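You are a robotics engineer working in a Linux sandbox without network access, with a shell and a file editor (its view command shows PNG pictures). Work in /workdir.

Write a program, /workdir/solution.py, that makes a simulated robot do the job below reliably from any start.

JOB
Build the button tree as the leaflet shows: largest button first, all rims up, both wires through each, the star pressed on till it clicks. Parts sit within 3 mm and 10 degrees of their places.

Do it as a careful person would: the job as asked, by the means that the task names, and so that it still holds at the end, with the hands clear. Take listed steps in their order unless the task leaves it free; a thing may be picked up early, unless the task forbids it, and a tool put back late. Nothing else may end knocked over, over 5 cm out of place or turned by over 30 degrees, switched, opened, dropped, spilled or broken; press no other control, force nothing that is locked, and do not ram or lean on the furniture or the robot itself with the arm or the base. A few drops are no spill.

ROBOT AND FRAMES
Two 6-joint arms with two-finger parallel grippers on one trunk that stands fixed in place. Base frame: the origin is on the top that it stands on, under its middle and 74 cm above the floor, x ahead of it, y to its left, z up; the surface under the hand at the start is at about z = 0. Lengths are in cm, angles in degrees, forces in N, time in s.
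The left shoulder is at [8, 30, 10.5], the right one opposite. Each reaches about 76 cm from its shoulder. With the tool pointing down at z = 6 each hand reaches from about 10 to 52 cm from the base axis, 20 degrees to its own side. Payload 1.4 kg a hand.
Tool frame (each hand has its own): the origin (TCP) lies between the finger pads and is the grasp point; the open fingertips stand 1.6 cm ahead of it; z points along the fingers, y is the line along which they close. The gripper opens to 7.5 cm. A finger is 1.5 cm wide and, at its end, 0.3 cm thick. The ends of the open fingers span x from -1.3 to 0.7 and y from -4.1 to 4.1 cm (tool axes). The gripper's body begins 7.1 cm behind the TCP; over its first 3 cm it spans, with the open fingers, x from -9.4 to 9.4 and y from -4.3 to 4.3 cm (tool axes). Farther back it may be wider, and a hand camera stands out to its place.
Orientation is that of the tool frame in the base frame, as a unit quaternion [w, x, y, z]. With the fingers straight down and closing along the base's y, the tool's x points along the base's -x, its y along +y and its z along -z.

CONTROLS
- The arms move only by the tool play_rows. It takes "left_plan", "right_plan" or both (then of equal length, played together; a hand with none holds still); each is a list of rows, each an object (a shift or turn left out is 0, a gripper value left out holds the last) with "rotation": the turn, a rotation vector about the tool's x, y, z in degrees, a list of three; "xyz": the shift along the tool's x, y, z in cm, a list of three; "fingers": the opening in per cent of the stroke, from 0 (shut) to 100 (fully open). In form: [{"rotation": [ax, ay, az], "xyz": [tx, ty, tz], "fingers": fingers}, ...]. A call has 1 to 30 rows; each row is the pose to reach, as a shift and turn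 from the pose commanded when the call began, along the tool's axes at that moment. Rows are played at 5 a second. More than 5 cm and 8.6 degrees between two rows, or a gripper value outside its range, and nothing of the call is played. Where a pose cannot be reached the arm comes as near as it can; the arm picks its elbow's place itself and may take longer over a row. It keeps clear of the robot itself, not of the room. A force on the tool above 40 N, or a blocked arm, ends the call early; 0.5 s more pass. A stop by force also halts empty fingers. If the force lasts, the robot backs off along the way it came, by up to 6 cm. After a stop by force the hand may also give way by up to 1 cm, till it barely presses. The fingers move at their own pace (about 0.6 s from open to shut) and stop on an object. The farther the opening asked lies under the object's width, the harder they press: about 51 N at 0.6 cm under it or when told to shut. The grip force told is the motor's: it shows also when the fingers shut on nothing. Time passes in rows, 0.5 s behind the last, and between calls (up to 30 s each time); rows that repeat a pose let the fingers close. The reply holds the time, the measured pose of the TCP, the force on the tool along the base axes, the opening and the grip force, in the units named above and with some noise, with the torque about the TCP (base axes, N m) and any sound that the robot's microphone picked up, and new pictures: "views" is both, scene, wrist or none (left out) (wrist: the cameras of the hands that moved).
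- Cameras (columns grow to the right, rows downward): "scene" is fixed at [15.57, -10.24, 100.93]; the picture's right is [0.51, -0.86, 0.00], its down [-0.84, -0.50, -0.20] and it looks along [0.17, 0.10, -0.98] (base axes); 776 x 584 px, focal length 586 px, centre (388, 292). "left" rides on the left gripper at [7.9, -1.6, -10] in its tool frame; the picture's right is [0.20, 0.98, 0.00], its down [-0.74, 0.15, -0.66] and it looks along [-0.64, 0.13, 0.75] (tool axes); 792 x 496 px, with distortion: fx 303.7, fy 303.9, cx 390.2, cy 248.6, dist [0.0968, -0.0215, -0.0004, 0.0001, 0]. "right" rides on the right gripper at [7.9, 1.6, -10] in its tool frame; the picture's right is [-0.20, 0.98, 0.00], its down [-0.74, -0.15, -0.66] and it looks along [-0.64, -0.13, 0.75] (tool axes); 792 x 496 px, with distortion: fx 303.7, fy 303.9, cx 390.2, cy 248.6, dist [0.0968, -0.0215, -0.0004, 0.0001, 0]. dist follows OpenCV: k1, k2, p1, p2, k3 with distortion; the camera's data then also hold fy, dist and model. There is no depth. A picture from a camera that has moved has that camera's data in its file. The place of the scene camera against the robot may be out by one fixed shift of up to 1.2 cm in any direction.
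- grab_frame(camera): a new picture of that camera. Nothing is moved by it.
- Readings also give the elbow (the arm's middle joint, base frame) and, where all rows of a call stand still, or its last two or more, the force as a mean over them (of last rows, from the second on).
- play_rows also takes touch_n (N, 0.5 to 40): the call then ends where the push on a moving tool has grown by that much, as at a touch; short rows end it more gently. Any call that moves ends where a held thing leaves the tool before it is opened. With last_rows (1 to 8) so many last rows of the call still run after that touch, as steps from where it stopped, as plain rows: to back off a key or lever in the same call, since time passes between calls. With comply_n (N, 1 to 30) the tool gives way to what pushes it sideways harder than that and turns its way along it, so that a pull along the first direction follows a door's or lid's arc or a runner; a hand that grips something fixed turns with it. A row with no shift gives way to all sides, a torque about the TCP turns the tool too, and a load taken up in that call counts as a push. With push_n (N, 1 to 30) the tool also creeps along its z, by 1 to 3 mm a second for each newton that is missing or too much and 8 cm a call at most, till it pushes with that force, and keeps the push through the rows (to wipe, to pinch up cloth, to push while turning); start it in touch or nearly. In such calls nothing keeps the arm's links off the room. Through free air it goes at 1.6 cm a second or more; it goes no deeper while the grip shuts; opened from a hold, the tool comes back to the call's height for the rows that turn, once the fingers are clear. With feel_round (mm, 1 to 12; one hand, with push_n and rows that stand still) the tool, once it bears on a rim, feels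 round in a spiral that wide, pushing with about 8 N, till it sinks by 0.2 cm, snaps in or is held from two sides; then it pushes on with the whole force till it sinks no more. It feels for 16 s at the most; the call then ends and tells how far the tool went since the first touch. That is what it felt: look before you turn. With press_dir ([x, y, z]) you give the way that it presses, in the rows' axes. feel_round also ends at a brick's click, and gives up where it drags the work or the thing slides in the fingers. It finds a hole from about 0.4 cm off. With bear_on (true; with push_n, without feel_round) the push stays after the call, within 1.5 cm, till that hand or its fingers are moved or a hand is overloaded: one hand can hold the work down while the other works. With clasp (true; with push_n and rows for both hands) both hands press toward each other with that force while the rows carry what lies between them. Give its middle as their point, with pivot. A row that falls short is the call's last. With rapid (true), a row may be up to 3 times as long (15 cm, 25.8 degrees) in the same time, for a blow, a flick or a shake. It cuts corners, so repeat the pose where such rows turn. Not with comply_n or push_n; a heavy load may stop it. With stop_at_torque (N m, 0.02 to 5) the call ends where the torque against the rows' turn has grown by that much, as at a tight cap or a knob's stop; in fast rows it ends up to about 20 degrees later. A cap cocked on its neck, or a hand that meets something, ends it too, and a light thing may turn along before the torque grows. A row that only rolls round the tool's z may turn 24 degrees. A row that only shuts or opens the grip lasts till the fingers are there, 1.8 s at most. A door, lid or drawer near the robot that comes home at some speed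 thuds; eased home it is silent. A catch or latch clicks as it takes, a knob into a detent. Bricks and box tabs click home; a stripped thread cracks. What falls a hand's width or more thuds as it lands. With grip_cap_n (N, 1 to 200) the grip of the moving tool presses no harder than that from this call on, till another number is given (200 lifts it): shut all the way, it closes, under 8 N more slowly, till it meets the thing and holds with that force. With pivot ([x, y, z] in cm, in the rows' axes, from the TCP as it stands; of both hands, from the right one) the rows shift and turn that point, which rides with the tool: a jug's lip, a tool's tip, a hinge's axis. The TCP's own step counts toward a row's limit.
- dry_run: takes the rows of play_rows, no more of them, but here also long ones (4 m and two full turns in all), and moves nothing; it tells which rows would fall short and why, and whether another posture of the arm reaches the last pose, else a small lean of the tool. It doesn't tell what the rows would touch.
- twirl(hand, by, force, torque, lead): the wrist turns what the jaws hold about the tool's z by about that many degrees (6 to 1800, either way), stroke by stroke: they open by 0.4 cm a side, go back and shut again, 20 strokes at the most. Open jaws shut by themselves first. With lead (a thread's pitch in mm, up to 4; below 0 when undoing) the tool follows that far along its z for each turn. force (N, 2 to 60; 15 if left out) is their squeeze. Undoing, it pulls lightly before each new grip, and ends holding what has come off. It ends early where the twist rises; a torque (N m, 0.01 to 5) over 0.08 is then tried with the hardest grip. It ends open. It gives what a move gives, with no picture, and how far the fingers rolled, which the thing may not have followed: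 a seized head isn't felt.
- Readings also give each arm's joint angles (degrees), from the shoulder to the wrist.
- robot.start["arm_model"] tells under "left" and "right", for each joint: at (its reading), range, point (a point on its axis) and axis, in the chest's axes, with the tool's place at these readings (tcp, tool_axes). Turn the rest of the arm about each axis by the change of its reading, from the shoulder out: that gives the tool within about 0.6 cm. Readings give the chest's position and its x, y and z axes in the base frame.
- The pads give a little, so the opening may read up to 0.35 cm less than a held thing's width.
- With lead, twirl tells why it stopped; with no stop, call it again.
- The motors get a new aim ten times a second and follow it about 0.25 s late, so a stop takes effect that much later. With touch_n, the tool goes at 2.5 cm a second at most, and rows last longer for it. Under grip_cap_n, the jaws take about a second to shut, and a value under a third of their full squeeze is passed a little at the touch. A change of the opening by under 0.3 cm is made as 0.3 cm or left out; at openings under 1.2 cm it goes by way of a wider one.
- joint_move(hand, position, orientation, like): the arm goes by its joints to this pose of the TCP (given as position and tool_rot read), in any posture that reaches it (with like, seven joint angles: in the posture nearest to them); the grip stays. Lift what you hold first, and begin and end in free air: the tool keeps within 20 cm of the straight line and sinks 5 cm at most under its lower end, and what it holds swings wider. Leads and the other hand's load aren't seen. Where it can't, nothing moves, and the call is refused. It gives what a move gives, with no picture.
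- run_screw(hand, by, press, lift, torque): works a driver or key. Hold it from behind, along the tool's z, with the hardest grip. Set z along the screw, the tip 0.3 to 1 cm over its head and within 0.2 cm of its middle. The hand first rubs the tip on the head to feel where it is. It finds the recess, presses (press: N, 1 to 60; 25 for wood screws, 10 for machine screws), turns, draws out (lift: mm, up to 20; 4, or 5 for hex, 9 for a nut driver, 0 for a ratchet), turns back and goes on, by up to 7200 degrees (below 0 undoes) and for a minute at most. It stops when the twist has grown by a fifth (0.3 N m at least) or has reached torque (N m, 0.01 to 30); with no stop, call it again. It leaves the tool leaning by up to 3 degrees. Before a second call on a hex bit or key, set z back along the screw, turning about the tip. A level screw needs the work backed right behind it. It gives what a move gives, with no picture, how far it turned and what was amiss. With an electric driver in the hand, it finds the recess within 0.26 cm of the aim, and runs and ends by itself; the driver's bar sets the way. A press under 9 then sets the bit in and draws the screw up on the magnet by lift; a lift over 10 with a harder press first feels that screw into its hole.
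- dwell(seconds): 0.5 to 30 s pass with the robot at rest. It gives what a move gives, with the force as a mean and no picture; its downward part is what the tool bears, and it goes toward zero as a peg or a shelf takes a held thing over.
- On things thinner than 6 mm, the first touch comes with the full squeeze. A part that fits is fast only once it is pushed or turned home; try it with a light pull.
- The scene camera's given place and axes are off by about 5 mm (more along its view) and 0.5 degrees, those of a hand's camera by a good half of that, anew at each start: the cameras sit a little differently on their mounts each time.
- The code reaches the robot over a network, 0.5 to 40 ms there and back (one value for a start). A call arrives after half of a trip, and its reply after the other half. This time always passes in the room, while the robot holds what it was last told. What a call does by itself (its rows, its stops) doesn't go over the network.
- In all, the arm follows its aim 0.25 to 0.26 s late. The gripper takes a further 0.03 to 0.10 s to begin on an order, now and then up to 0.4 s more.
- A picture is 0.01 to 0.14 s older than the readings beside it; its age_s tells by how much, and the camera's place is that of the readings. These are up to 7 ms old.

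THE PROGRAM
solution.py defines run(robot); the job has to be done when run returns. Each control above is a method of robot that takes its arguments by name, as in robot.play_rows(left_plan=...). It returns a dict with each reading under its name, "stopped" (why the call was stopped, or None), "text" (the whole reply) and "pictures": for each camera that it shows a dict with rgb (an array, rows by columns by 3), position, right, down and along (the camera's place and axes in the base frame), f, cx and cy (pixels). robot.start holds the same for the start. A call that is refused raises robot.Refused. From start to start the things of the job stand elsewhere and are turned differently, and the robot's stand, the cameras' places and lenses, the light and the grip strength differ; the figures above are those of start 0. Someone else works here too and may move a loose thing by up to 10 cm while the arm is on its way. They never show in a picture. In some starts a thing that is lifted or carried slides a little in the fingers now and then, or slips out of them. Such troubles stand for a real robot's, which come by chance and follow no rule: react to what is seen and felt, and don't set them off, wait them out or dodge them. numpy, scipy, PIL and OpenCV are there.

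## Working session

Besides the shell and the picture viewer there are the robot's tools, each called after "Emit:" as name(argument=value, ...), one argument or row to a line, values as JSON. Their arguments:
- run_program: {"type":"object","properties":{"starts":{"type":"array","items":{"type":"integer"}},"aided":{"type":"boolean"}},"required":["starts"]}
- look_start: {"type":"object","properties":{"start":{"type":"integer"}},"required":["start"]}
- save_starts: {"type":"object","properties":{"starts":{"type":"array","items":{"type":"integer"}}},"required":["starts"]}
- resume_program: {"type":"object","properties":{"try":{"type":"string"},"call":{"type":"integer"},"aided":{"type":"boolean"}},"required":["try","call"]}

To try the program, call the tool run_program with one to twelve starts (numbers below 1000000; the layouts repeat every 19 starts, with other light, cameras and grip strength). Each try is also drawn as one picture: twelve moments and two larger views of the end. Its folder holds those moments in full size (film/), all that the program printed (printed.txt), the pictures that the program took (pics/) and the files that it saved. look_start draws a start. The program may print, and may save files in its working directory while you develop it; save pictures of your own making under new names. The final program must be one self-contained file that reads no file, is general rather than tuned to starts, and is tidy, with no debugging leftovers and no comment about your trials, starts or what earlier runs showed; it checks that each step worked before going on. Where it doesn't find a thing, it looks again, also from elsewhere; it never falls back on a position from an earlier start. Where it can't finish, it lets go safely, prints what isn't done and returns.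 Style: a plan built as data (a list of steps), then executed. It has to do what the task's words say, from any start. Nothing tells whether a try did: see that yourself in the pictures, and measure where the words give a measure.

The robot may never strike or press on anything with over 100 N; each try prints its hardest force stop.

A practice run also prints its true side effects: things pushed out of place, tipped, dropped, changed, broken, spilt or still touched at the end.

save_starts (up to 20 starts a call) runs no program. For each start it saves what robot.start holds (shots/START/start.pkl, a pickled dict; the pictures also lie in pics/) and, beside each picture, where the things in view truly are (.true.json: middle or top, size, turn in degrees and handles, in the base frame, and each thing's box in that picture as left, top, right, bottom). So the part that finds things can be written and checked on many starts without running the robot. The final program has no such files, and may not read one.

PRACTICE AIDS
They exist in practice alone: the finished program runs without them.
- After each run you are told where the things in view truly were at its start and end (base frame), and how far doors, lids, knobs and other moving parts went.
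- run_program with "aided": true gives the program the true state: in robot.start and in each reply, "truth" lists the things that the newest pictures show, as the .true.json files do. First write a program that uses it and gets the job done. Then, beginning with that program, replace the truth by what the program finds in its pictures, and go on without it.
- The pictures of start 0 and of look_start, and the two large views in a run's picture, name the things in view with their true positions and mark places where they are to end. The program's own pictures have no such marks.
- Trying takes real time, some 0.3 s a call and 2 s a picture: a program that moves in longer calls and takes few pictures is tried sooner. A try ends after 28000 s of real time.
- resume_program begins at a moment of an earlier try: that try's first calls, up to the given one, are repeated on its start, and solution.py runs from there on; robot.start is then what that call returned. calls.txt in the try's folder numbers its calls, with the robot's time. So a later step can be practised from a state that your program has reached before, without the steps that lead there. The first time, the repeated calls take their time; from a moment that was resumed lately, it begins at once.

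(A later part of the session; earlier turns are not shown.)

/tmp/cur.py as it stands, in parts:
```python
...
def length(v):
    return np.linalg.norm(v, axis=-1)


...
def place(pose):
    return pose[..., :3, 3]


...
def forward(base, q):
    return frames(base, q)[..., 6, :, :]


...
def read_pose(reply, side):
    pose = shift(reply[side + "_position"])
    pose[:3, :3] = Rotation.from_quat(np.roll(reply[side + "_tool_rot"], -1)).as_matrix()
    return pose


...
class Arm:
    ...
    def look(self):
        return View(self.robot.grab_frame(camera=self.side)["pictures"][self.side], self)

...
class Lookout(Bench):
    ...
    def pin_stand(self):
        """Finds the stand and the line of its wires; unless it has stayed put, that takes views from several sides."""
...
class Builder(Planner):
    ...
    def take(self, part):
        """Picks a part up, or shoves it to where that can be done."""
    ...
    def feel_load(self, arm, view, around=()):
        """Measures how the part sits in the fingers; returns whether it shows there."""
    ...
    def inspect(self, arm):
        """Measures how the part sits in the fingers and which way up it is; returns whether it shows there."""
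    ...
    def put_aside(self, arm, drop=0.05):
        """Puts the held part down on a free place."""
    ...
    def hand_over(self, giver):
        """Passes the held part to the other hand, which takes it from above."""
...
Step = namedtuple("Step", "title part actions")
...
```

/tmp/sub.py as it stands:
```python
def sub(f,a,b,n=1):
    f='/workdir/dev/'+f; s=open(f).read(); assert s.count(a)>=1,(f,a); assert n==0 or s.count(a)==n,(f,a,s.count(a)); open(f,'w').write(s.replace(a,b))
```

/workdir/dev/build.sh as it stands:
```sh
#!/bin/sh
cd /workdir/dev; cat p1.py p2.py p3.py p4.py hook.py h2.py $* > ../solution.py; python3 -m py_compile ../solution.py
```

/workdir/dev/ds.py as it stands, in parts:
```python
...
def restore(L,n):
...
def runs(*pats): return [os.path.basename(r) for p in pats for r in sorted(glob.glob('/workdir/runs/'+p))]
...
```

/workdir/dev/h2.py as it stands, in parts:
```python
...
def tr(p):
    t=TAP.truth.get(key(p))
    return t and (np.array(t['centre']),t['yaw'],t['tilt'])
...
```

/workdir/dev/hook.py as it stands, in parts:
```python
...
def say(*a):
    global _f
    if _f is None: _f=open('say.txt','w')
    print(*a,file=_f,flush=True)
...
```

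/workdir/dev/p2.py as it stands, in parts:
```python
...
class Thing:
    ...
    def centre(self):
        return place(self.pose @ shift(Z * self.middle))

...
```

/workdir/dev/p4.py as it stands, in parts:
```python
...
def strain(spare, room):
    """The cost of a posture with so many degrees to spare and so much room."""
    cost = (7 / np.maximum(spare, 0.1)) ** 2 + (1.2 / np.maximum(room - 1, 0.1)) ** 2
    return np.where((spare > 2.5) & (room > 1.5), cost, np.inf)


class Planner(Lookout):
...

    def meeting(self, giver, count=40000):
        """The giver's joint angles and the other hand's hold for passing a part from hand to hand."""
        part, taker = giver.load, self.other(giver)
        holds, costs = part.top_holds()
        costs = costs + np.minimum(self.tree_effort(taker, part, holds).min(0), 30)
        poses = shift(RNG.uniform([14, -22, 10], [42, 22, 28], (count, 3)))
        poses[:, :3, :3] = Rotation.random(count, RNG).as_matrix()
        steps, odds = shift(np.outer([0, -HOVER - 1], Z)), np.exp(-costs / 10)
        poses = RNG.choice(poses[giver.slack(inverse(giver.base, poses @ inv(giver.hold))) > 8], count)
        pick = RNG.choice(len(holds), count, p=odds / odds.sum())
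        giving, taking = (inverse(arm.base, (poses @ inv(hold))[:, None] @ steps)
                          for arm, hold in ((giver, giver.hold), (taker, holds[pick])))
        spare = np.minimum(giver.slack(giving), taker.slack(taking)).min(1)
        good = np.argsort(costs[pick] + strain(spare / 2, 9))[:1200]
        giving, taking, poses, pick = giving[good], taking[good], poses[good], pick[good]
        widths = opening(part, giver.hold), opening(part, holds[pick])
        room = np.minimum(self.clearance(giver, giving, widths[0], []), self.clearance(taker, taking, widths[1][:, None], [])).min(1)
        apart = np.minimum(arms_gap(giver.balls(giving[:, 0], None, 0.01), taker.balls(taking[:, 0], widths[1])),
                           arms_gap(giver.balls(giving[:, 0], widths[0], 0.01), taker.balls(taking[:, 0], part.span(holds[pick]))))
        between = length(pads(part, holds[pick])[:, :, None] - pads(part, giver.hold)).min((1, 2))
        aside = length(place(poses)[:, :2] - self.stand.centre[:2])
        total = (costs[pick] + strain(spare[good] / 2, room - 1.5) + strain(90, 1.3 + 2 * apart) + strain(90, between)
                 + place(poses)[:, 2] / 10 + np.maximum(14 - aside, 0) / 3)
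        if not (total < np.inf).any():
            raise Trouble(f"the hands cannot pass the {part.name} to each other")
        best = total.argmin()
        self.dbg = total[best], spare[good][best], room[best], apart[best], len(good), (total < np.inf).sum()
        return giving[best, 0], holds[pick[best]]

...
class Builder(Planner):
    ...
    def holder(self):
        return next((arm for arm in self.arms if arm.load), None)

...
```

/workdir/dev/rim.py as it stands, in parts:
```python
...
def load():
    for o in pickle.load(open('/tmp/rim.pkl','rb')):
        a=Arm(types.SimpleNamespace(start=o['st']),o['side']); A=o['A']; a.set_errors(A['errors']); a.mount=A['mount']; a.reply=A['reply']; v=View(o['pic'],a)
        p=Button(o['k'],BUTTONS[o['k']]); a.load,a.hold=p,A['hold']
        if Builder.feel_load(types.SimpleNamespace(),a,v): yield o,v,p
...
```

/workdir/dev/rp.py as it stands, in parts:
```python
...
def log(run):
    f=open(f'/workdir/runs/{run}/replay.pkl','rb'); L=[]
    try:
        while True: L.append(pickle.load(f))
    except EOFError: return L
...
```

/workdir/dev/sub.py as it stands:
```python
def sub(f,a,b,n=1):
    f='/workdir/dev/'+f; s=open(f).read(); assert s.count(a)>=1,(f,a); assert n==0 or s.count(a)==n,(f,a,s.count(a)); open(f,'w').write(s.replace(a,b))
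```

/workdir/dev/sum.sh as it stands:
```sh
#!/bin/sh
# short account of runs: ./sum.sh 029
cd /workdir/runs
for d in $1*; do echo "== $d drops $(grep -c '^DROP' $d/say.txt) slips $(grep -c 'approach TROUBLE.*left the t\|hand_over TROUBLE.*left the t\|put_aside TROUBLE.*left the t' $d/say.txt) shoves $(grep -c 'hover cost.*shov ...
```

Emit:
run_program(
  starts=[409,410,411,412,413,414],
  aided=true,
)

```text
start 409: the program ran to its end; ended at 2991 s after 1290 calls; force stops 0; side effects: none; picture: runs/033_start409/film.png
truly, at the start (base frame, cm): tree stand middle [23.6, 7.7, 6.4], turned 3.0 degrees; coat button middle [40.8, -5.4, 0.4], turned -148.0 degrees; coat button middle [29.9, 21.2, 0.4], turned 171.0 degrees; coat button middle [39.8, 37.3, 0.4], turned 12.0 degrees; coat button middle [23.6, -5.5, 0.4], turned 11.0 degrees; coat button middle [21.6, 24.6, 0.4], turned -106.0 degrees; coat button middle [40.9, 9.1, 0.4], turned -74.0 degrees; coat button middle [33.0, 7.8, 0.4], turned -41.0 degrees; tree star middle [16.8, -13.4, 0.9], turned -148.0 degrees; stock box middle [66.5, -27.5, 4.1], turned -90.0 degrees; stock box middle [66.5, 44.5, 4.1], turned -90.0 degrees; leaflet middle [60.8, 5.0, 13.3], turned -79.0 degrees; stock box middle [66.5, -47.5, 4.1], turned -90.0 degrees
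truly, at the end (base frame, cm): tree stand middle [23.6, 7.7, 6.4], turned 3.0 degrees; coat button middle [23.5, 7.8, 6.6], turned -177.0 degrees; coat button middle [23.5, 7.7, 7.4], turned 2.0 degrees; coat button middle [23.6, 7.8, 8.2], turned 5.0 degrees; coat button middle [72.2, 32.3, 2.2], turned -168.0 degrees; coat button middle [15.5, 32.6, 0.4], turned -106.0 degrees; coat button middle [40.9, 9.1, 0.4], turned -74.0 degrees; coat button middle [33.0, 7.8, 0.4], turned -41.0 degrees; tree star middle [16.8, -13.4, 0.9], turned -148.0 degrees; stock box middle [66.5, -27.5, 4.1], turned -90.0 degrees; stock box middle [66.5, 44.5, 4.1], turned -90.0 degrees; stock box middle [66.5, -47.5, 4.1], turned -90.0 degrees
thread the 5.8 cm button: dropped
thread the 5.8 cm button: dropped
thread the 5.3 cm button: dropped
thread the 5.3 cm button: dropped
thread the 4.8 cm button: the left arm was stopped: stopped in row 10 (left hand): the held thing left the tool; the commanded pose is now the measured one
thread the 4.3 cm button: the left arm was stopped: stopped in row 15 (left hand): the held thing left the tool; the commanded pose is now the measured one
thread the 4.3 cm button: dropped
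thread the 4.3 cm button: the right arm was stopped: out of reach
thread the 4.3 cm button: the 4.3 cm button lies where no hand can take it
thread the 4.3 cm button: the 4.3 cm button lies where no hand can take it
thread the 4.3 cm button: the 4.3 cm button lies where no hand can take it
thread the 4.3 cm button: the 4.3 cm button is not to be seen
thread the 4.3 cm button: the 4.3 cm button lies where no hand can take it
thread the 4.3 cm button: the 4.3 cm button lies where no hand can take it
thread the 4.3 cm button: the 4.3 cm button lies where no hand can take it
Not done: thread the 4.3 cm button; thread the 3.8 cm button; thread the 3.2 cm button; thread the 2.6 cm button; press the star on; move the hands clear

start 410: the program ran to its end; ended at 3599 s after 1851 calls; force stops 0; side effects: none; picture: runs/033_start410/film.png
truly, at the start (base frame, cm): tree stand middle [32.6, 10.9, 6.4], turned 144.0 degrees; coat button middle [25.7, -24.1, 0.4], turned 51.0 degrees; coat button middle [20.3, -12.8, 0.4], turned 160.0 degrees; coat button middle [17.0, 36.5, 0.4], turned -67.0 degrees; coat button middle [9.3, -3.4, 0.4], turned -59.0 degrees; coat button middle [16.1, 17.3, 0.4], turned -28.0 degrees; coat button middle [22.8, -2.6, 0.4], turned -76.0 degrees; coat button middle [35.1, -5.6, 0.4], turned -17.0 degrees; tree star middle [3.0, -16.1, 0.9], turned -178.0 degrees; stock box middle [56.5, -32.5, 4.1], turned -90.0 degrees; stock box middle [56.5, 39.5, 4.1], turned -90.0 degrees; leaflet middle [51.8, 2.8, 13.3], turned -91.0 degrees; stock box middle [56.5, -52.5, 4.1], turned -90.0 degrees
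truly, at the end (base frame, cm): tree stand middle [32.6, 10.9, 6.4], turned 144.0 degrees; coat button middle [32.6, 10.9, 6.6], turned 146.0 degrees; coat button middle [32.6, 10.9, 7.4], turned 143.0 degrees; coat button middle [32.6, 10.8, 8.2], turned -36.0 degrees; coat button middle [32.6, 10.8, 9.0], turned 142.0 degrees; coat button middle [32.6, 10.9, 9.8], turned 145.0 degrees; coat button middle [32.5, 10.9, 10.6], turned -34.0 degrees; coat button middle [32.6, 10.9, 11.4], turned 145.0 degrees; stock box middle [56.5, 39.5, 4.1], turned -90.0 degrees; stock box middle [56.5, -32.5, 4.1], turned -90.0 degrees; stock box middle [56.5, -52.5, 4.1], turned -90.0 degrees; leaflet middle [51.8, 2.8, 13.3], turned -91.0 degrees; gable panel middle [35.4, 75.4, 4.4], turned -90.0 degrees; cottage roof middle [14.0, 74.5, 4.5], turned -90.0 degrees
thread the 5.8 cm button: dropped
thread the 4.8 cm button: dropped
thread the 4.8 cm button: dropped
thread the 3.8 cm button: dropped
thread the 3.8 cm button: dropped
thread the 3.2 cm button: dropped
thread the 2.6 cm button: dropped
press the star on: dropped
press the star on: the star is not to be seen
press the star on: the star is not to be seen
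press the star on: the star is not to be seen
press the star on: the star is not to be seen
press the star on: the star is not to be seen
press the star on: the star is not to be seen
press the star on: the star lies where no hand can take it
press the star on: the star is not to be seen
press the star on: the star is not to be seen
Not done: press the star on; move the hands clear

start 411: the program ran to its end; ended at 862 s after 751 calls; force stops 0; side effects: none; picture: runs/033_start411/film.png
truly, at the start (base frame, cm): tree stand middle [18.1, 5.0, 6.4], turned -16.0 degrees; coat button middle [32.0, -24.4, 0.4], turned 61.0 degrees; coat button middle [30.4, 14.3, 0.4], turned 38.0 degrees; coat button middle [36.9, 37.5, 0.4], turned 57.0 degrees; coat button middle [21.5, -4.9, 0.4], turned -2.0 degrees; coat button middle [27.4, 24.0, 0.4], turned -30.0 degrees; coat button middle [31.7, 0.0, 0.4], turned 48.0 degrees; coat button middle [38.0, 22.8, 0.4], turned -156.0 degrees; tree star middle [15.4, -7.9, 0.9], turned -1.0 degrees; stock box middle [61.5, -27.5, 4.1], turned -90.0 degrees; leaflet middle [56.2, 8.7, 13.3], turned -88.0 degrees; stock box middle [61.5, 44.5, 4.1], turned -90.0 degrees; stock box middle [61.5, -47.5, 4.1], turned -90.0 degrees
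truly, at the end (base frame, cm): tree stand middle [18.1, 5.0, 6.4], turned -16.0 degrees; coat button middle [18.1, 5.1, 6.6], turned 163.0 degrees; coat button middle [18.1, 5.0, 7.4], turned -14.0 degrees; coat button middle [18.2, 5.0, 8.2], turned -16.0 degrees; coat button middle [18.0, 5.0, 9.0], turned -13.0 degrees; coat button middle [18.0, 5.0, 9.8], turned -14.0 degrees; coat button middle [18.1, 5.0, 10.6], turned -17.0 degrees; coat button middle [18.1, 5.0, 11.4], turned -15.0 degrees; tree star middle [18.1, 5.0, 14.1], turned 165.0 degrees; stock box middle [61.5, 44.5, 4.1], turned -90.0 degrees; stock box middle [61.5, -27.5, 4.1], turned -90.0 degrees; leaflet middle [56.2, 8.7, 13.3], turned -88.0 degrees; stock box middle [61.5, -47.5, 4.1], turned -90.0 degrees
thread the 4.8 cm button: dropped
thread the 4.3 cm button: dropped
thread the 2.6 cm button: dropped
thread the 2.6 cm button: the 2.6 cm button does not come to rest over the wires
thread the 2.6 cm button: dropped
The button tree is built.

start 412: the program ran to its end; ended at 1000 s after 873 calls; force stops 0; side effects: none; picture: runs/033_start412/film.png
truly, at the start (base frame, cm): tree stand middle [39.8, 2.2, 6.4], turned -79.0 degrees; coat button middle [47.1, -26.0, 0.4], turned -135.0 degrees; coat button middle [31.4, 14.9, 0.4], turned -72.0 degrees; coat button middle [45.8, 28.2, 0.4], turned -7.0 degrees; coat button middle [31.2, -14.5, 0.4], turned -83.0 degrees; coat button middle [18.8, 16.7, 0.4], turned 138.0 degrees; coat button middle [29.3, -5.2, 0.4], turned -89.0 degrees; coat button middle [46.2, 21.7, 0.4], turned 13.0 degrees; tree star middle [18.8, -22.0, 0.9], turned 145.0 degrees; stock box middle [66.5, -32.5, 4.1], turned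 -90.0 degrees; stock box middle [66.5, 39.5, 4.1], turned -90.0 degrees; leaflet middle [63.9, 4.2, 13.3], turned -89.0 degrees; stock box middle [66.5, -52.5, 4.1], turned -90.0 degrees
truly, at the end (base frame, cm): tree stand middle [39.8, 2.2, 6.4], turned -79.0 degrees; coat button middle [39.8, 2.2, 6.6], turned -79.0 degrees; coat button middle [39.7, 2.2, 7.4], turned -79.0 degrees; coat button middle [39.8, 2.2, 8.2], turned -80.0 degrees; coat button middle [39.7, 2.1, 9.0], turned 101.0 degrees; coat button middle [39.8, 2.1, 9.8], turned 102.0 degrees; coat button middle [39.8, 2.1, 10.6], turned -79.0 degrees; coat button middle [39.8, 2.1, 11.4], turned 101.0 degrees; tree star middle [39.8, 2.2, 14.1], turned -79.0 degrees; stock box middle [66.5, -32.5, 4.1], turned -90.0 degrees; stock box middle [66.5, 39.5, 4.1], turned -90.0 degrees
thread the 5.3 cm button: dropped
thread the 5.3 cm button: dropped
thread the 4.8 cm button: dropped
thread the 4.8 cm button: dropped
thread the 4.3 cm button: dropped
thread the 4.3 cm button: dropped
thread the 4.3 cm button: the left arm was stopped: stopped in row 12 (left hand): the held thing left the tool; the commanded pose is now the measured one
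thread the 4.3 cm button: the left arm was stopped: stopped in row 13 (left hand): the held thing left the tool; the commanded pose is now the measured one
thread the 3.8 cm button: the right arm was stopped: stopped in row 6 (right hand): the held thing left the tool; the commanded pose is now the measured one
thread the 3.8 cm button: dropped
thread the 2.6 cm button: dropped
press the star on: dropped
press the star on: the left arm was stopped: stopped in row 8 (left hand): the held thing left the tool; the commanded pose is now the measured one
The button tree is built.

start 413: the program ran to its end; ended at 1006 s after 877 calls; force stops 0; side effects: none; picture: runs/033_start413/film.png
truly, at the start (base frame, cm): tree stand middle [29.1, 6.6, 6.4], turned 95.0 degrees; coat button middle [35.3, -11.8, 0.4], turned 54.0 degrees; coat button middle [8.5, 13.7, 0.4], turned 6.0 degrees; coat button middle [37.1, 25.2, 0.4], turned 41.0 degrees; coat button middle [17.1, -2.9, 0.4], turned -93.0 degrees; coat button middle [28.7, 30.4, 0.4], turned 160.0 degrees; coat button middle [25.2, -3.9, 0.4], turned -168.0 degrees; coat button middle [39.5, 4.9, 0.4], turned -172.0 degrees; tree star middle [12.1, -10.4, 0.9], turned -120.0 degrees; stock box middle [61.5, -27.5, 4.1], turned -90.0 degrees; leaflet middle [56.6, 7.7, 13.3], turned -99.0 degrees; stock box middle [61.5, 44.5, 4.1], turned -90.0 degrees; stock box middle [61.5, -47.5, 4.1], turned -90.0 degrees
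truly, at the end (base frame, cm): tree stand middle [29.1, 6.6, 6.4], turned 95.0 degrees; coat button middle [29.1, 6.6, 6.6], turned 95.0 degrees; coat button middle [29.1, 6.5, 7.4], turned -85.0 degrees; coat button middle [29.1, 6.6, 8.2], turned 96.0 degrees; coat button middle [29.1, 6.6, 9.0], turned -84.0 degrees; coat button middle [29.1, 6.6, 9.8], turned 94.0 degrees; coat button middle [29.1, 6.6, 10.6], turned -86.0 degrees; coat button middle [29.1, 6.6, 11.4], turned -86.0 degrees; tree star middle [29.1, 6.6, 14.1], turned -85.0 degrees; stock box middle [61.5, -27.5, 4.1], turned -90.0 degrees; stock box middle [61.5, 44.5, 4.1], turned -90.0 degrees; stock box middle [61.5, -47.5, 4.1], turned -90.0 degrees; leaflet middle [56.6, 7.7, 13.3], turned -99.0 degrees
thread the 5.8 cm button: dropped
thread the 5.3 cm button: dropped
thread the 5.3 cm button: dropped
thread the 4.3 cm button: the left arm was stopped: stopped in row 1 (left hand): the held thing left the tool; the commanded pose is now the measured one
thread the 4.3 cm button: dropped
thread the 3.2 cm button: dropped
press the star on: dropped
press the star on: the right arm was stopped: stopped in row 7 (right hand): the held thing left the tool; the commanded pose is now the measured one
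press the star on: dropped
The button tree is built.

start 414: the program ran to its end; ended at 430 s after 288 calls; force stops 0; side effects: bt button4 is still touched; picture: runs/033_start414/film.png
truly, at the start (base frame, cm): tree stand middle [16.8, 6.7, 6.4], turned -38.0 degrees; coat button middle [41.2, -15.4, 0.4], turned -163.0 degrees; coat button middle [32.4, 20.5, 0.4], turned -90.0 degrees; coat button middle [37.5, 29.7, 0.4], turned -10.0 degrees; coat button middle [17.1, -11.4, 0.4], turned 110.0 degrees; coat button middle [21.1, 24.5, 0.4], turned -128.0 degrees; coat button middle [29.1, -3.8, 0.4], turned -61.0 degrees; coat button middle [39.7, -3.1, 0.4], turned 112.0 degrees; tree star middle [29.3, -28.2, 0.9], turned -5.0 degrees; stock box middle [66.5, -32.5, 4.1], turned -90.0 degrees; stock box middle [66.5, 39.5, 4.1], turned -90.0 degrees; stock box middle [66.5, -52.5, 4.1], turned -90.0 degrees; leaflet middle [64.4, 1.2, 13.3], turned -83.0 degrees
truly, at the end (base frame, cm): tree stand middle [16.8, 6.7, 6.4], turned -38.0 degrees; coat button middle [16.8, 6.6, 6.6], turned -38.0 degrees; coat button middle [16.8, 6.6, 7.4], turned 142.0 degrees; coat button middle [16.8, 6.7, 8.2], turned -37.0 degrees; coat button middle [6.9, -18.7, 2.2], turned 165.0 degrees; coat button middle [21.1, 24.5, 0.4], turned -128.0 degrees; coat button middle [29.1, -3.8, 0.4], turned -61.0 degrees; coat button middle [39.7, -3.1, 0.4], turned 112.0 degrees; tree star middle [29.3, -28.2, 0.9], turned -5.0 degrees; stock box middle [66.5, -32.5, 4.1], turned -90.0 degrees; stock box middle [66.5, 39.5, 4.1], turned -90.0 degrees
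thread the 4.3 cm button: the left arm was stopped: stopped in row 22 (left hand): the held thing left the tool; the commanded pose is now the measured one
thread the 4.3 cm button: dropped
thread the 4.3 cm button: dropped
thread the 4.3 cm button: the 4.3 cm button lies where no hand can take it
thread the 4.3 cm button: the 4.3 cm button lies where no hand can take it
thread the 4.3 cm button: the 4.3 cm button lies where no hand can take it
thread the 4.3 cm button: the 4.3 cm button lies where no hand can take it
thread the 4.3 cm button: the 4.3 cm button lies where no hand can take it
thread the 4.3 cm button: the 4.3 cm button lies where no hand can take it
thread the 4.3 cm button: the 4.3 cm button lies where no hand can take it
Not done: thread the 4.3 cm button; thread the 3.8 cm button; thread the 3.2 cm button; thread the 2.6 cm button; press the star on; move the hands clear
```

```bash
cd /workdir/dev && ./build.sh && ./sum.sh 033; for s in 409 410 414; do echo "-- $s"; grep -E "^DROP|hand_over|meeting|hover cost|recover|left the tool|out of reach|close_in" ../runs/033_start$s/say.txt | grep -v "fetch TROUBLE" | awk '/^DROP/{n=NR} {a[NR]=$0} END{for(i=n-4;i<=n+7;i++) print a[i]}' | cut -c1-210; done
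```

```text
== 033_start409 drops 5 slips 2 shoves 0 seated 0 0 0  end t 2990.6 calls 1290 cpu 42
== 033_start410 drops 8 slips 0 shoves 2 seated 0 0 0 0 0 0 0  end t 3599.2 calls 1851 cpu 27
== 033_start411 drops 4 slips 0 shoves 1 seated 0 0 0 0 0 0 0 0  end t 862.4 calls 751 cpu 82.2
== 033_start412 drops 9 slips 4 shoves 0 seated 0 0 0 0 0 0 0 0  end t 999.8 calls 873 cpu 89.2
== 033_start413 drops 7 slips 2 shoves 1 seated 0 0 0 0 0 0 0 0  end t 1006.3 calls 877 cpu 103
== 033_start414 drops 2 slips 1 shoves 0 seated 0 0 0  end t 429.8 calls 288 cpu 76.9
-- 409
[549s #407-417 cpu0.1] close_in 4.3 cm button left w 6.1 at [31.57 26.11  1.77] tilt 25 q [-12.  -9.  48.  30.  13. -29.] 4.3 cm button: e[0.41 0.22] z-0.10 yaw e-1 F [-4.9 -0.4  4.4]
[552s #420-420 cpu0.8] meeting [   7.88   10.37    3.29    1.69 1200.     41.  ]
[569s #425-436 cpu0.3] close_in 4.3 cm button right w 6.1 at [41.37  6.33 18.58] tilt 87 q [ 32.  19.  37. -54.  31. 108.] 4.3 cm button: e[ 0.36 -0.11] z18.71 yaw e0 F [-0.4 -1.2  0.2]
[574s #420-439 cpu1.2] hand_over 
DROP 4.3 cm button from [37.11 15.17 20.87] stand 15.4 to [([72.2, 32.3, 2.2], 90, 'stand 54.5')]
[588s #447-448 cpu0.0] recover 
[929s #566] hover TROUBLE the right arm was stopped: out of reach
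[929s #566] take TROUBLE the right arm was stopped: out of reach
[929s #566-566 cpu0.0] recover 
[1327s #708-708 cpu0.0] recover 
[1584s #798-798 cpu0.0] recover 
[1833s #881-881 cpu0.0] recover 
-- 410
[968s #748-757 cpu0.2] close_in star right w 4.22 at [14.36 -5.93  2.26] tilt 10 q [ 77.   0.  37.  50.   9. -67.] star: e[-0.47  0.83] z1.54 yaw e4 F [-0.3 -1.4  0.9]
[971s #760-760 cpu0.7] meeting [   4.44   23.22    4.55    1.05 1200.    394.  ]
[992s #766-778 cpu0.5] close_in star left w 2.54 at [ 30.18 -12.62  16.81] tilt 72 q [-65.   0.  36. -17.  21. -66.] star: e[ 0.32 -0.1 ] z15.48 yaw e-0 F [ 0.1 -1.8  0.2]
[996s #760-781 cpu1.5] hand_over 
DROP star from [34.1  29.14 17.4 ] stand 18.3 to [([62.9, 30.2, 2.2], 0, 'stand 35.9')]
[1013s #790-791 cpu0.0] recover 
[1335s #925-925 cpu0.0] recover 
[1667s #1057-1057 cpu0.0] recover 
[1987s #1189-1189 cpu0.0] recover 
[2300s #1321-1321 cpu0.0] recover 
[2632s #1459-1459 cpu0.0] recover 
[2954s #1590-1590 cpu0.0] recover 
-- 414
[309s #228-242 cpu1.8] recover 
[317s #242-246 cpu1.8] hover cost 0.9 left shove None
[321s #246-250 cpu0.1] close_in 4.3 cm button left w 6.1 at [25.64 38.13  1.77] tilt 25 q [ 29. -15.  52.  40. -22.  59.] 4.3 cm button: e[-0.02  0.2 ] z-0.07 yaw e-0 F [-0.7  0.1  0.9]
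[324s #253-253 cpu0.8] meeting [   5.36   11.95    4.01    2.44 1200.     78.  ]
DROP 4.3 cm button from [30.7  -7.69 23.79] stand 20.0 to [([6.9, -18.7, 2.2], 85, 'stand 27.3')]
[334s #258] hand_over TROUBLE dropped
[334s #258-259 cpu0.0] recover 
[371s #274-274 cpu0.0] recover 
[384s #277-277 cpu0.0] recover 
[392s #279-279 cpu0.0] recover 
[399s #281-281 cpu0.0] recover 
[406s #283-283 cpu0.0] recover 
```

```bash
cd /workdir/dev && export OMP_NUM_THREADS=1 && cat > sl.py <<'E'
# the simulator's own slips: where they happened and where the part went
from ds import *
import multiprocessing as mp
def job(r):
    try: L=log(r)
    except Exception: return []
    out=[]; S=None; held=None
    for n,e in enumerate(L):
        if 'state' in e[2]: S=e[2]['state']
        if 'left the tool' in str(e[2].get('stopped')):
            side='left' if 'left_plan' in e[1] else 'right'; k=S['arms'][side]['load'] or list(S['loose'])[0]
            at=np.array(e[2][side+'_position']); end=None
            for m in range(n+1,min(n+80,len(L))):
                T=[t for t in L[m][2].get('truth') or [] if k in(t['size'][0],t['name'])]
                if T and L[m][2]['t']>e[2]['t']+3: end=T[0]; break
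            hold=S['arms'][side]['hold']; tilt=np.degrees(np.arccos((read_pose(e[2],side)@hold)[2,2])) if S['arms'][side]['load'] else 0
            out.append((r,k,S['tag'][0],round(at[2]),round(tilt),end and round(length((end['centre']-at)[:2])),end and end['tilt'],end and end['centre']))
    return out
R=[x for o in mp.Pool(2).map(job,runs(*sys.argv[1:]),1) for x in o]; pickle.dump(R,open('/tmp/sl.pkl','wb'))
for star in (0,1):
    G=[x for x in R if (x[1]=='tree star')==star]; print('star' if star else 'buttons',len(G),'(z,tilt,far,end tilt)',' '.join(f'{x[3]}/{x[4]}/{x[5]}/{x[6]}' for x in sorted(G,key=lambda x:x[3])))
E
python3 sl.py '02[3-9]*' '03*'; grep -h "close_in.*tilt [5-9][0-9]\|close_in.*tilt 1[0-9][0-9]" ../runs/03*/say.txt | sed 's/.*close_in \(star\|[0-9.]* cm\).* at \[ *[-0-9.]* *[-0-9.]* *\([-0-9.]*\) *\].*/\1 \2/' | awk '{k=($1=="star")?"star":"button"; v[k]=v[k]" "int($NF)} END{for(k in v) print k, v[k]}'
```

```text
buttons 34 (z,tilt,far,end tilt) 6/0/1/0 6/0/1/0 6/3/1/0 7/0/1/0 7/0/2/0 7/0/2/0 11/11/5/0 12/13/10/180 14/54/7/0 15/72/9/0 15/7/5/179 17/16/4/0 18/15/3/180 18/6/6/0 19/9/6/0 19/3/6/0 19/3/16/180 20/5/7/0 20/2/4/0 20/6/5/0 20/7/7/0 21/9/6/0 21/11/3/0 21/21/2/0 21/2/6/0 21/2/1/0 21/14/7/0 21/5/4/180 22/11/3/0 23/9/7/180 23/3/3/180 24/18/5/0 25/17/3/0 25/85/29/180
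star 13 (z,tilt,far,end tilt) 5/77/10/103 7/0/2/103 7/0/2/103 7/0/2/103 8/102/3/103 12/67/8/103 12/74/12/103 12/72/17/103 13/91/11/103 19/17/9/103 20/5/24/103 21/0/14/103 40/79/18/103
star  16 12 15 11 11 15 13 13 15 14 14 13 12 14 14 14 12 14 14 14 11 14 14 14 15 17 18 16 12 15 13
button  22 13 22 26 20 21 18 26 10 26
```

```bash
cd /workdir/dev && export OMP_NUM_THREADS=1 && cat > mt.py <<'E'
# heights of meetings: python3 mt.py mk RUNS | run
from ds import *
import multiprocessing as mp
def mk(r):
    L=log(r); G=[n for n,e in enumerate(L) if 'state' in e[2]]
    for a,b in zip(G,G[1:]):
        if L[a][2]['state']['tag'][0]=='inspect' and L[b][2]['state']['tag'][0]=='hand_over':
            pickle.dump([L[0],L[b]],open(f'/workdir/mt/{r}_{b}.pkl','wb'))
def job(f):
    L=pickle.load(open(f,'rb')); b=restore(L,1); a=b.holder(); c=time.process_time()
    try: q,h=b.meeting(a)
    except Trouble: return isinstance(a.load,Star),np.nan,0,0,0,0,0
    return isinstance(a.load,Star),a.load.at(forward(a.base,q)@a.hold).centre[2],*b.dbg[1:4],b.dbg[5],time.process_time()-c
import time
if __name__=='__main__':
    if sys.argv[1]=='mk': os.makedirs('/workdir/mt',exist_ok=True); [mk(r) for r in runs(*sys.argv[2:])]
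    else:
        R=np.array(mp.Pool(2).map(job,sorted(glob.glob('/workdir/mt/*.pkl')),1),float)
        for s in (0,1):
            A=R[R[:,0]==s]; G=A[~np.isnan(A[:,1])]; P=lambda k,p:np.percentile(G[:,k],p).round(1)
            print('star' if s else 'button',len(A),'none',len(A)-len(G),'z',P(1,[10,50,90]),'spare',P(2,[0,10,50]),'room',P(3,[0,50]),'apart',P(4,[0,50]),'n',P(5,[0,10,50]),'cpu',P(6,50))
E
python3 mt.py mk '03[1-3]*'; python3 mt.py run; python3 - <<'E'
from sub import sub
sub('p4.py','RNG.uniform([14, -22, 10], [42, 22, 28], (count, 3))','RNG.uniform([14, -22, 6], [42, 22, 26], (count, 3))')
sub('p4.py','+ place(poses)[:, 2] / 10 +','+ place(poses)[:, 2] / 2.5 +')
E
python3 mt.py run
```

```text
button 10 none 0 z [13.8 25.1 26.9] spare [ 8.7 11.9 14.9] room [3.1 3.5] apart [1.3 1.6] n [ 9.  18.9 29. ] cpu 0.8
star 25 none 0 z [11.5 13.9 17.4] spare [10.6 20.6 24. ] room [3.9 4.5] apart [0.4 0.8] n [  9.  248.2 504. ] cpu 0.7
button 10 none 0 z [14.8 17.1 20.6] spare [ 8.3  9.2 13.3] room [3.2 3.6] apart [0.5 1.7] n [ 7.  10.6 16. ] cpu 0.8
star 25 none 0 z [7.1 8.3 9.9] spare [ 9.9 12.9 19.3] room [3.1 4.2] apart [0.4 0.8] n [ 15.  204.2 427. ] cpu 0.7
```

```bash
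cd /workdir/dev && export OMP_NUM_THREADS=1 && python3 - <<'E'
from sub import sub
sub('p4.py','''        good = np.argsort(costs[pick] + strain(spare / 2, 9))[:1200]
''','''        costs = costs[pick] + strain(spare / 2, 9) + place(poses)[:, 2] / 3  # a part that slips low down stays near
        good = np.argsort(costs)[:2400]
''')
sub('p4.py','''        total = (costs[pick] + strain(spare[good] / 2, room - 1.5) + strain(90, 1.3 + 2 * apart) + strain(90, between)
                 + place(poses)[:, 2] / 2.5 + np.maximum(14 - aside, 0) / 3)
''','''        total = costs[good] + strain(90, np.array([room - 1.5, 1.3 + 2 * apart, between])).sum(0) + np.maximum(14 - aside, 0) / 3
''')
E
python3 mt.py run; sed -i 's/def meeting(self, giver, count=40000)/def meeting(self, giver, count=100000)/' p4.py; python3 mt.py run
```

```text
button 10 none 0 z [14.3 18.6 21.9] spare [ 9.3 10.2 12.2] room [3.1 3.6] apart [1.1 1.6] n [ 5.   8.6 16. ] cpu 1.5
star 25 none 0 z [7.  8.  9.8] spare [ 9.9 12.9 24.4] room [3.1 4.1] apart [0.4 0.8] n [ 52.  224.6 483. ] cpu 1.4
button 10 none 0 z [11.  14.1 18.2] spare [ 6.3  9.1 12.5] room [3.1 3.6] apart [1.3 1.6] n [21.  22.8 46.5] cpu 1.7
star 25 none 0 z [7.1 7.9 9.8] spare [ 8.5 15.8 25.9] room [3.5 4.1] apart [0.5 0.8] n [  7. 383. 636.] cpu 1.6
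```

```bash
cd /workdir/dev && cat x_flip.py; cat > x_meet.py <<'E'
# practice only: turns two buttons over twice by hand-overs, and passes the star
_mp=make_plan
def make_plan(b):
    P=_mp(b); parts=[b.loose[k] for k in np.random.default_rng().choice(7,3,replace=False)]
    def first(p):
        b.pin_stand()
        if not b.holder(): b.take(p)
        b.inspect(b.holder())
    def pretend(p):
        a=b.holder(); a.hold,a.first_hold,a.found=np.array([a.hold,a.first_hold,a.found])@p.over
        for _ in range(3):
            if b.holder() is a: b.hand_over(a)
        a=b.holder(); say('FLIPPED',b.feel_load(a,a.look()),a.side,tr(p))
    def away(p):
        b.put_aside(b.holder())
    star=b.loose[-1]
    return [P[0]]+[Step('flip',p,[first,pretend,away]) for p in parts]+[Step('star',star,[b.fetch,away]),P[-1]]
E
./build.sh x_meet.py
```

```text
_mp=make_plan
def make_plan(b):
    def flip(p):
        def f():
            if b.holder() is None: b.pin_stand(); b.take(p)
            a=b.holder()
            if not getattr(p,'done',0):
                b.feel_load(a,a.look()); a.hold=a.hold@p.over; b.hand_over(a); p.done=1; a=b.holder()
            b.feel_load(a,a.look()); b.put_aside(a)
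        return Step('flip '+p.name,None,[f])
    P=_mp(b); return P[:1]+[flip(p) for p in b.loose[:-1]]+P[1:]
```

Emit:
run_program(
  starts=[415,416,417,418,419,420],
  aided=true,
)

```text
start 415: the program ran to its end; ended at 314 s after 207 calls; force stops 0; side effects: none; picture: runs/034_start415/film.png
truly, at the start (base frame, cm): tree stand middle [40.8, 4.6, 6.4], turned -179.0 degrees; coat button middle [37.2, -30.2, 0.4], turned 64.0 degrees; coat button middle [21.3, 1.4, 0.4], turned 149.0 degrees; coat button middle [42.6, 23.9, 0.4], turned 44.0 degrees; coat button middle [21.6, -12.5, 0.4], turned -130.0 degrees; coat button middle [14.7, 14.6, 0.4], turned -113.0 degrees; coat button middle [30.7, -12.0, 0.4], turned 134.0 degrees; coat button middle [28.4, 3.8, 0.4], turned -65.0 degrees; tree star middle [28.8, -28.1, 0.9], turned -162.0 degrees; stock box middle [61.5, 34.5, 4.1], turned -90.0 degrees; stock box middle [61.5, -37.5, 4.1], turned -90.0 degrees; leaflet middle [59.2, -3.8, 13.3], turned -86.0 degrees; stock box middle [61.5, -57.5, 4.1], turned -90.0 degrees
truly, at the end (base frame, cm): 
The button tree is built.

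start 416: the program ran to its end; ended at 319 s after 220 calls; force stops 0; side effects: none; picture: runs/034_start416/film.png
truly, at the start (base frame, cm): tree stand middle [35.5, 4.4, 6.4], turned 97.0 degrees; coat button middle [26.1, -15.5, 0.4], turned 125.0 degrees; coat button middle [21.9, 14.6, 0.4], turned -40.0 degrees; coat button middle [38.2, 30.7, 0.4], turned 146.0 degrees; coat button middle [23.6, 0.1, 0.4], turned -139.0 degrees; coat button middle [28.2, 25.0, 0.4], turned -83.0 degrees; coat button middle [35.3, -13.1, 0.4], turned -114.0 degrees; coat button middle [35.3, 22.3, 0.4], turned -138.0 degrees; tree star middle [13.0, -10.4, 0.9], turned 65.0 degrees; stock box middle [61.5, -27.5, 4.1], turned -90.0 degrees; leaflet middle [57.7, 12.3, 13.3], turned -88.0 degrees; stock box middle [61.5, 44.5, 4.1], turned -90.0 degrees; stock box middle [61.5, -47.5, 4.1], turned -90.0 degrees
truly, at the end (base frame, cm): coat button middle [29.9, -18.1, 0.4], turned -131.0 degrees; coat button middle [32.0, -27.0, 0.4], turned 85.0 degrees; coat button middle [21.4, -9.1, 0.4], turned 57.0 degrees; coat button middle [28.2, 25.0, 0.4], turned -83.0 degrees; coat button middle [35.3, -13.1, 0.4], turned -114.0 degrees; coat button middle [35.3, 22.3, 0.4], turned -138.0 degrees; tree star middle [20.7, -16.5, 2.2], turned -93.0 degrees; stock box middle [61.5, -27.5, 4.1], turned -90.0 degrees; stock box middle [61.5, 44.5, 4.1], turned -90.0 degrees; stock box middle [61.5, -47.5, 4.1], turned -90.0 degrees; leaflet middle [57.7, 12.3, 13.3], turned -88.0 degrees
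The button tree is built.

start 417: the program ran to its end; ended at 463 s after 333 calls; force stops 0; side effects: none; picture: runs/034_start417/film.png
truly, at the start (base frame, cm): tree stand middle [30.5, 3.1, 6.4], turned 165.0 degrees; coat button middle [20.7, -26.0, 0.4], turned -139.0 degrees; coat button middle [12.5, 12.0, 0.4], turned 149.0 degrees; coat button middle [37.7, 22.4, 0.4], turned -154.0 degrees; coat button middle [19.0, -5.1, 0.4], turned 116.0 degrees; coat button middle [18.3, 22.8, 0.4], turned -159.0 degrees; coat button middle [27.4, -12.3, 0.4], turned 18.0 degrees; coat button middle [29.3, 12.6, 0.4], turned -124.0 degrees; tree star middle [19.5, -14.3, 0.9], turned 171.0 degrees; stock box middle [56.5, -27.5, 4.1], turned -90.0 degrees; stock box middle [56.5, 44.5, 4.1], turned -90.0 degrees; stock box middle [56.5, -47.5, 4.1], turned -90.0 degrees; leaflet middle [55.8, 3.9, 13.3], turned -93.0 degrees
truly, at the end (base frame, cm): 
flip: the left arm was stopped: stopped in row 10 (left hand): the held thing left the tool; the commanded pose is now the measured one
flip: the hands cannot pass the 5.8 cm button to each other
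flip: the hands cannot pass the 5.8 cm button to each other
flip: the right arm was stopped: stopped in row 4 (right hand): the held thing left the tool; the commanded pose is now the measured one
star: the left arm was stopped: out of reach
star: the left arm was stopped: out of reach
The button tree is built.

start 418: the program ran to its end; ended at 422 s after 286 calls; force stops 0; side effects: none; picture: runs/034_start418/film.png
truly, at the start (base frame, cm): tree stand middle [20.7, 1.7, 6.4], turned 138.0 degrees; coat button middle [37.4, -15.0, 0.4], turned 80.0 degrees; coat button middle [38.2, 12.8, 0.4], turned -137.0 degrees; coat button middle [49.8, 20.4, 0.4], turned -172.0 degrees; coat button middle [25.8, -11.7, 0.4], turned 49.0 degrees; coat button middle [24.1, 20.3, 0.4], turned -93.0 degrees; coat button middle [35.5, -3.4, 0.4], turned 117.0 degrees; coat button middle [35.0, 21.6, 0.4], turned 11.0 degrees; tree star middle [12.2, -15.6, 0.9], turned 144.0 degrees; stock box middle [66.5, -32.5, 4.1], turned -90.0 degrees; stock box middle [66.5, 39.5, 4.1], turned -90.0 degrees; leaflet middle [66.3, 8.5, 13.3], turned -88.0 degrees; stock box middle [66.5, -52.5, 4.1], turned -90.0 degrees
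truly, at the end (base frame, cm): coat button middle [30.7, 10.8, 0.4], turned 60.0 degrees; coat button middle [39.8, 8.1, 0.4], turned 144.0 degrees; coat button middle [49.8, 20.4, 0.4], turned -172.0 degrees; coat button middle [27.8, -16.3, 0.4], turned -57.0 degrees; coat button middle [24.1, 20.3, 0.4], turned -93.0 degrees; coat button middle [35.5, -3.2, 0.4], turned 117.0 degrees; coat button middle [35.0, 21.6, 0.4], turned 11.0 degrees; tree star middle [31.7, -11.7, 2.2], turned 98.0 degrees; stock box middle [66.5, 39.5, 4.1], turned -90.0 degrees; stock box middle [66.5, -32.5, 4.1], turned -90.0 degrees; cottage roof middle [24.0, 74.5, 4.5], turned -90.0 degrees; stock box middle [66.5, -52.5, 4.1], turned -90.0 degrees
flip: the right arm was stopped: stopped in row 16 (right hand): the held thing left the tool; the commanded pose is now the measured one
flip: the left arm was stopped: stopped in row 22 (left hand): the held thing left the tool; the commanded pose is now the measured one
flip: the hands cannot pass the 4.3 cm button to each other
flip: the hands cannot pass the 4.3 cm button to each other
flip: the left arm was stopped: stopped in row 6 (left hand): the held thing left the tool; the commanded pose is now the measured one
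The button tree is built.

start 419: the program ran to its end; ended at 405 s after 268 calls; force stops 0; side effects: none; picture: runs/034_start419/film.png
truly, at the start (base frame, cm): tree stand middle [39.2, 2.0, 6.4], turned -8.0 degrees; coat button middle [37.5, -24.8, 0.4], turned 88.0 degrees; coat button middle [25.6, -7.5, 0.4], turned 70.0 degrees; coat button middle [42.7, 19.8, 0.4], turned 14.0 degrees; coat button middle [12.7, -10.7, 0.4], turned 23.0 degrees; coat button middle [34.3, 25.3, 0.4], turned -178.0 degrees; coat button middle [48.1, -9.0, 0.4], turned -135.0 degrees; coat button middle [50.9, 1.3, 0.4], turned 151.0 degrees; tree star middle [33.2, -14.9, 0.9], turned -175.0 degrees; stock box middle [66.5, -32.5, 4.1], turned -90.0 degrees; stock box middle [66.5, 39.5, 4.1], turned -90.0 degrees; leaflet middle [66.0, 7.3, 13.3], turned -84.0 degrees; stock box middle [66.5, -52.5, 4.1], turned -90.0 degrees
truly, at the end (base frame, cm): tree stand middle [39.2, 2.0, 6.4], turned -8.0 degrees; coat button middle [24.0, 7.0, 0.4], turned 58.0 degrees; coat button middle [25.6, -7.5, 0.4], turned 70.0 degrees; coat button middle [42.7, 19.8, 0.4], turned 14.0 degrees; coat button middle [12.7, -10.7, 0.4], turned 23.0 degrees; coat button middle [34.3, 25.3, 0.4], turned -178.0 degrees; coat button middle [34.6, -8.4, 0.4], turned 92.0 degrees; coat button middle [27.8, -1.6, 0.4], turned -12.0 degrees; tree star middle [18.0, -1.9, 2.2], turned 110.0 degrees; cottage roof middle [24.0, 74.5, 4.5], turned -90.0 degrees; stock box middle [66.5, -32.5, 4.1], turned -90.0 degrees; stock box middle [66.5, 39.5, 4.1], turned -90.0 degrees
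flip: the left arm was stopped: stopped in row 1 (left hand): the held thing left the tool; the commanded pose is now the measured one
flip: the hands cannot pass the 3.2 cm button to each other
flip: the hands cannot pass the 3.2 cm button to each other
The button tree is built.

start 420: the program ran to its end; ended at 429 s after 271 calls; force stops 0; side effects: none; picture: runs/034_start420/film.png
truly, at the start (base frame, cm): tree stand middle [39.3, 5.4, 6.4], turned -69.0 degrees; coat button middle [38.2, -18.9, 0.4], turned 150.0 degrees; coat button middle [33.0, -7.3, 0.4], turned 97.0 degrees; coat button middle [42.3, 28.2, 0.4], turned 29.0 degrees; coat button middle [23.2, -2.7, 0.4], turned 107.0 degrees; coat button middle [23.2, 24.7, 0.4], turned -167.0 degrees; coat button middle [45.7, -11.8, 0.4], turned 18.0 degrees; coat button middle [14.4, 11.0, 0.4], turned 90.0 degrees; tree star middle [12.8, -21.5, 0.9], turned -13.0 degrees; stock box middle [66.5, 34.5, 4.1], turned -90.0 degrees; stock box middle [66.5, -37.5, 4.1], turned -90.0 degrees; leaflet middle [62.4, -4.5, 13.3], turned -93.0 degrees; stock box middle [66.5, -57.5, 4.1], turned -90.0 degrees; gable panel middle [45.4, 70.4, 4.4], turned -90.0 degrees
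truly, at the end (base frame, cm): 
flip: the left arm was stopped: stopped in row 7 (left hand): the held thing left the tool; the commanded pose is now the measured one
The button tree is built.
```

```bash
cd /workdir/dev && export OMP_NUM_THREADS=1 && ./build.sh; for s in 417 419; do echo "-- $s"; grep -E "FLIPPED|TROUBLE|inspect|meeting" ../runs/034_start$s/say.txt | grep -v "fetch TROUBLE\|take TROUBLE\|meeting TROUBLE" | cut -c1-130 | head -22; done; grep -h FLIPPED ../runs/034*/say.txt | cut -c1-14 | sort | uniq -c;  python3 guard.py '034*' | cut -c1-260
```

```text
-- 417
[74s #39-39 cpu2.0] meeting [  12.37   17.19    3.04    2.07 2400.     39.  ]
FLIPPED True left (array([40.4, 12.6, 16.5]), -53.0, 81)
[102s #59] put_aside TROUBLE the left arm was stopped: stopped in row 10 (left hand): the held thing left the tool; the commanded 
[125s #76-77 cpu0.1] inspect relief [[], [0.2, 0.3, 0.1]] above False
[125s #77] hand_over TROUBLE the hands cannot pass the 5.8 cm button to each other
[125s #77-78 cpu0.1] inspect relief [[0.2, 0.3, 0.1], [0.1]] above False
[125s #78] hand_over TROUBLE the hands cannot pass the 5.8 cm button to each other
[125s #78-79 cpu0.1] inspect relief [[0.2, 0.3, 0.1, 0.0], [0.1]] above True
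[125s #79-79 cpu2.0] meeting [  11.41   10.69    3.45    2.23 2400.     46.  ]
FLIPPED True right (array([ 38.9, -10.4,  21.2]), -26.0, 89)
[168s #104] put_aside TROUBLE the right arm was stopped: stopped in row 4 (right hand): the held thing left the tool; the commande
[194s #126-127 cpu0.1] inspect relief [[8.4, 7.9, 12.2], []] above True
[194s #127-127 cpu1.9] meeting [  10.98   14.14    3.65    1.74 2400.     42.  ]
FLIPPED True left (array([ 38.3, -10.5,  22.2]), -25.0, 91)
[259s #179-179 cpu1.9] meeting [  16.9    15.88    3.36    1.4  2400.     11.  ]
FLIPPED True right (array([29.3, 12.6,  0.4]), -124.0, 0)
[317s #221-222 cpu0.1] inspect relief [[6.7, 3.4, 3.4], []] above True
[317s #222-222 cpu2.0] meeting [  13.64   14.32    3.35    1.62 2400.     17.  ]
FLIPPED True left (array([ 27.4, -12.3,   0.4]), 18.0, 0)
[374s #266-266 cpu1.8] meeting [   7.01   30.74    4.08    0.47 2400.    385.  ]
[402s #288] put_aside TROUBLE the left arm was stopped: out of reach
[407s #292] put_aside TROUBLE the left arm was stopped: out of reach
-- 419
[80s #43-43 cpu2.1] meeting [  18.54    9.38    3.76    1.26 2400.     36.  ]
FLIPPED True left (array([34.5, -7.7, 24.8]), 151.0, 92)
[114s #66] put_aside TROUBLE the left arm was stopped: stopped in row 1 (left hand): the held thing left the tool; the commanded p
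[158s #94-95 cpu0.1] inspect relief [[], [0.3, 0.2, 0.0]] above False
[158s #95] hand_over TROUBLE the hands cannot pass the 3.2 cm button to each other
[158s #95-96 cpu0.1] inspect relief [[0.3, 0.2, 0.0], [0.0]] above False
[158s #96] hand_over TROUBLE the hands cannot pass the 3.2 cm button to each other
[158s #96-97 cpu0.1] inspect relief [[0.3, 0.2, 0.0, 0.1], [0.0]] above True
[158s #97-97 cpu2.1] meeting [  15.43   12.99    3.55    1.4  2400.     34.  ]
FLIPPED True right (array([36.5, -8.8, 25.1]), -175.0, 96)
[229s #146-146 cpu2.0] meeting [  15.84   16.34    3.53    1.44 2400.     26.  ]
FLIPPED True right (array([28.2, -7.9, 24.1]), -178.0, 87)
[291s #190-190 cpu2.0] meeting [  10.56    7.42    3.41    3.17 2400.     81.  ]
FLIPPED True left (array([23.6,  9.8, 10.6]), 31.0, 82)
[360s #233-233 cpu2.0] meeting [   7.68   28.96    4.83    0.52 2400.    700.  ]
      8 FLIPPED True l
     14 FLIPPED True r
034_start417 288 left 4 row 4 (row 4: the arm would meet the other arm; short by 1.0 cm and 0.0 degrees)
    row 3 gap 1.8 balls 12 -1 links 3 6 guard 3.4 [-69.  29.  -8.  42.  11. -20.]
    row 4 gap 1.6 balls 12 -1 links 3 6 guard 3.4 [-69.  30.  -7.  41.  11. -20.]
034_start417 292 left 4 row 4 (row 4: the arm would meet the other arm; short by 0.4 cm and 0.0 degrees)
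    row 3 gap 1.8 balls 12 -1 links 3 6 guard 3.4 [-69.  30.  -9.  43.  13. -23.]
    row 4 gap 1.6 balls 12 -1 links 3 6 guard 3.4 [-69.  30.  -7.  41.  13. -23.]
```

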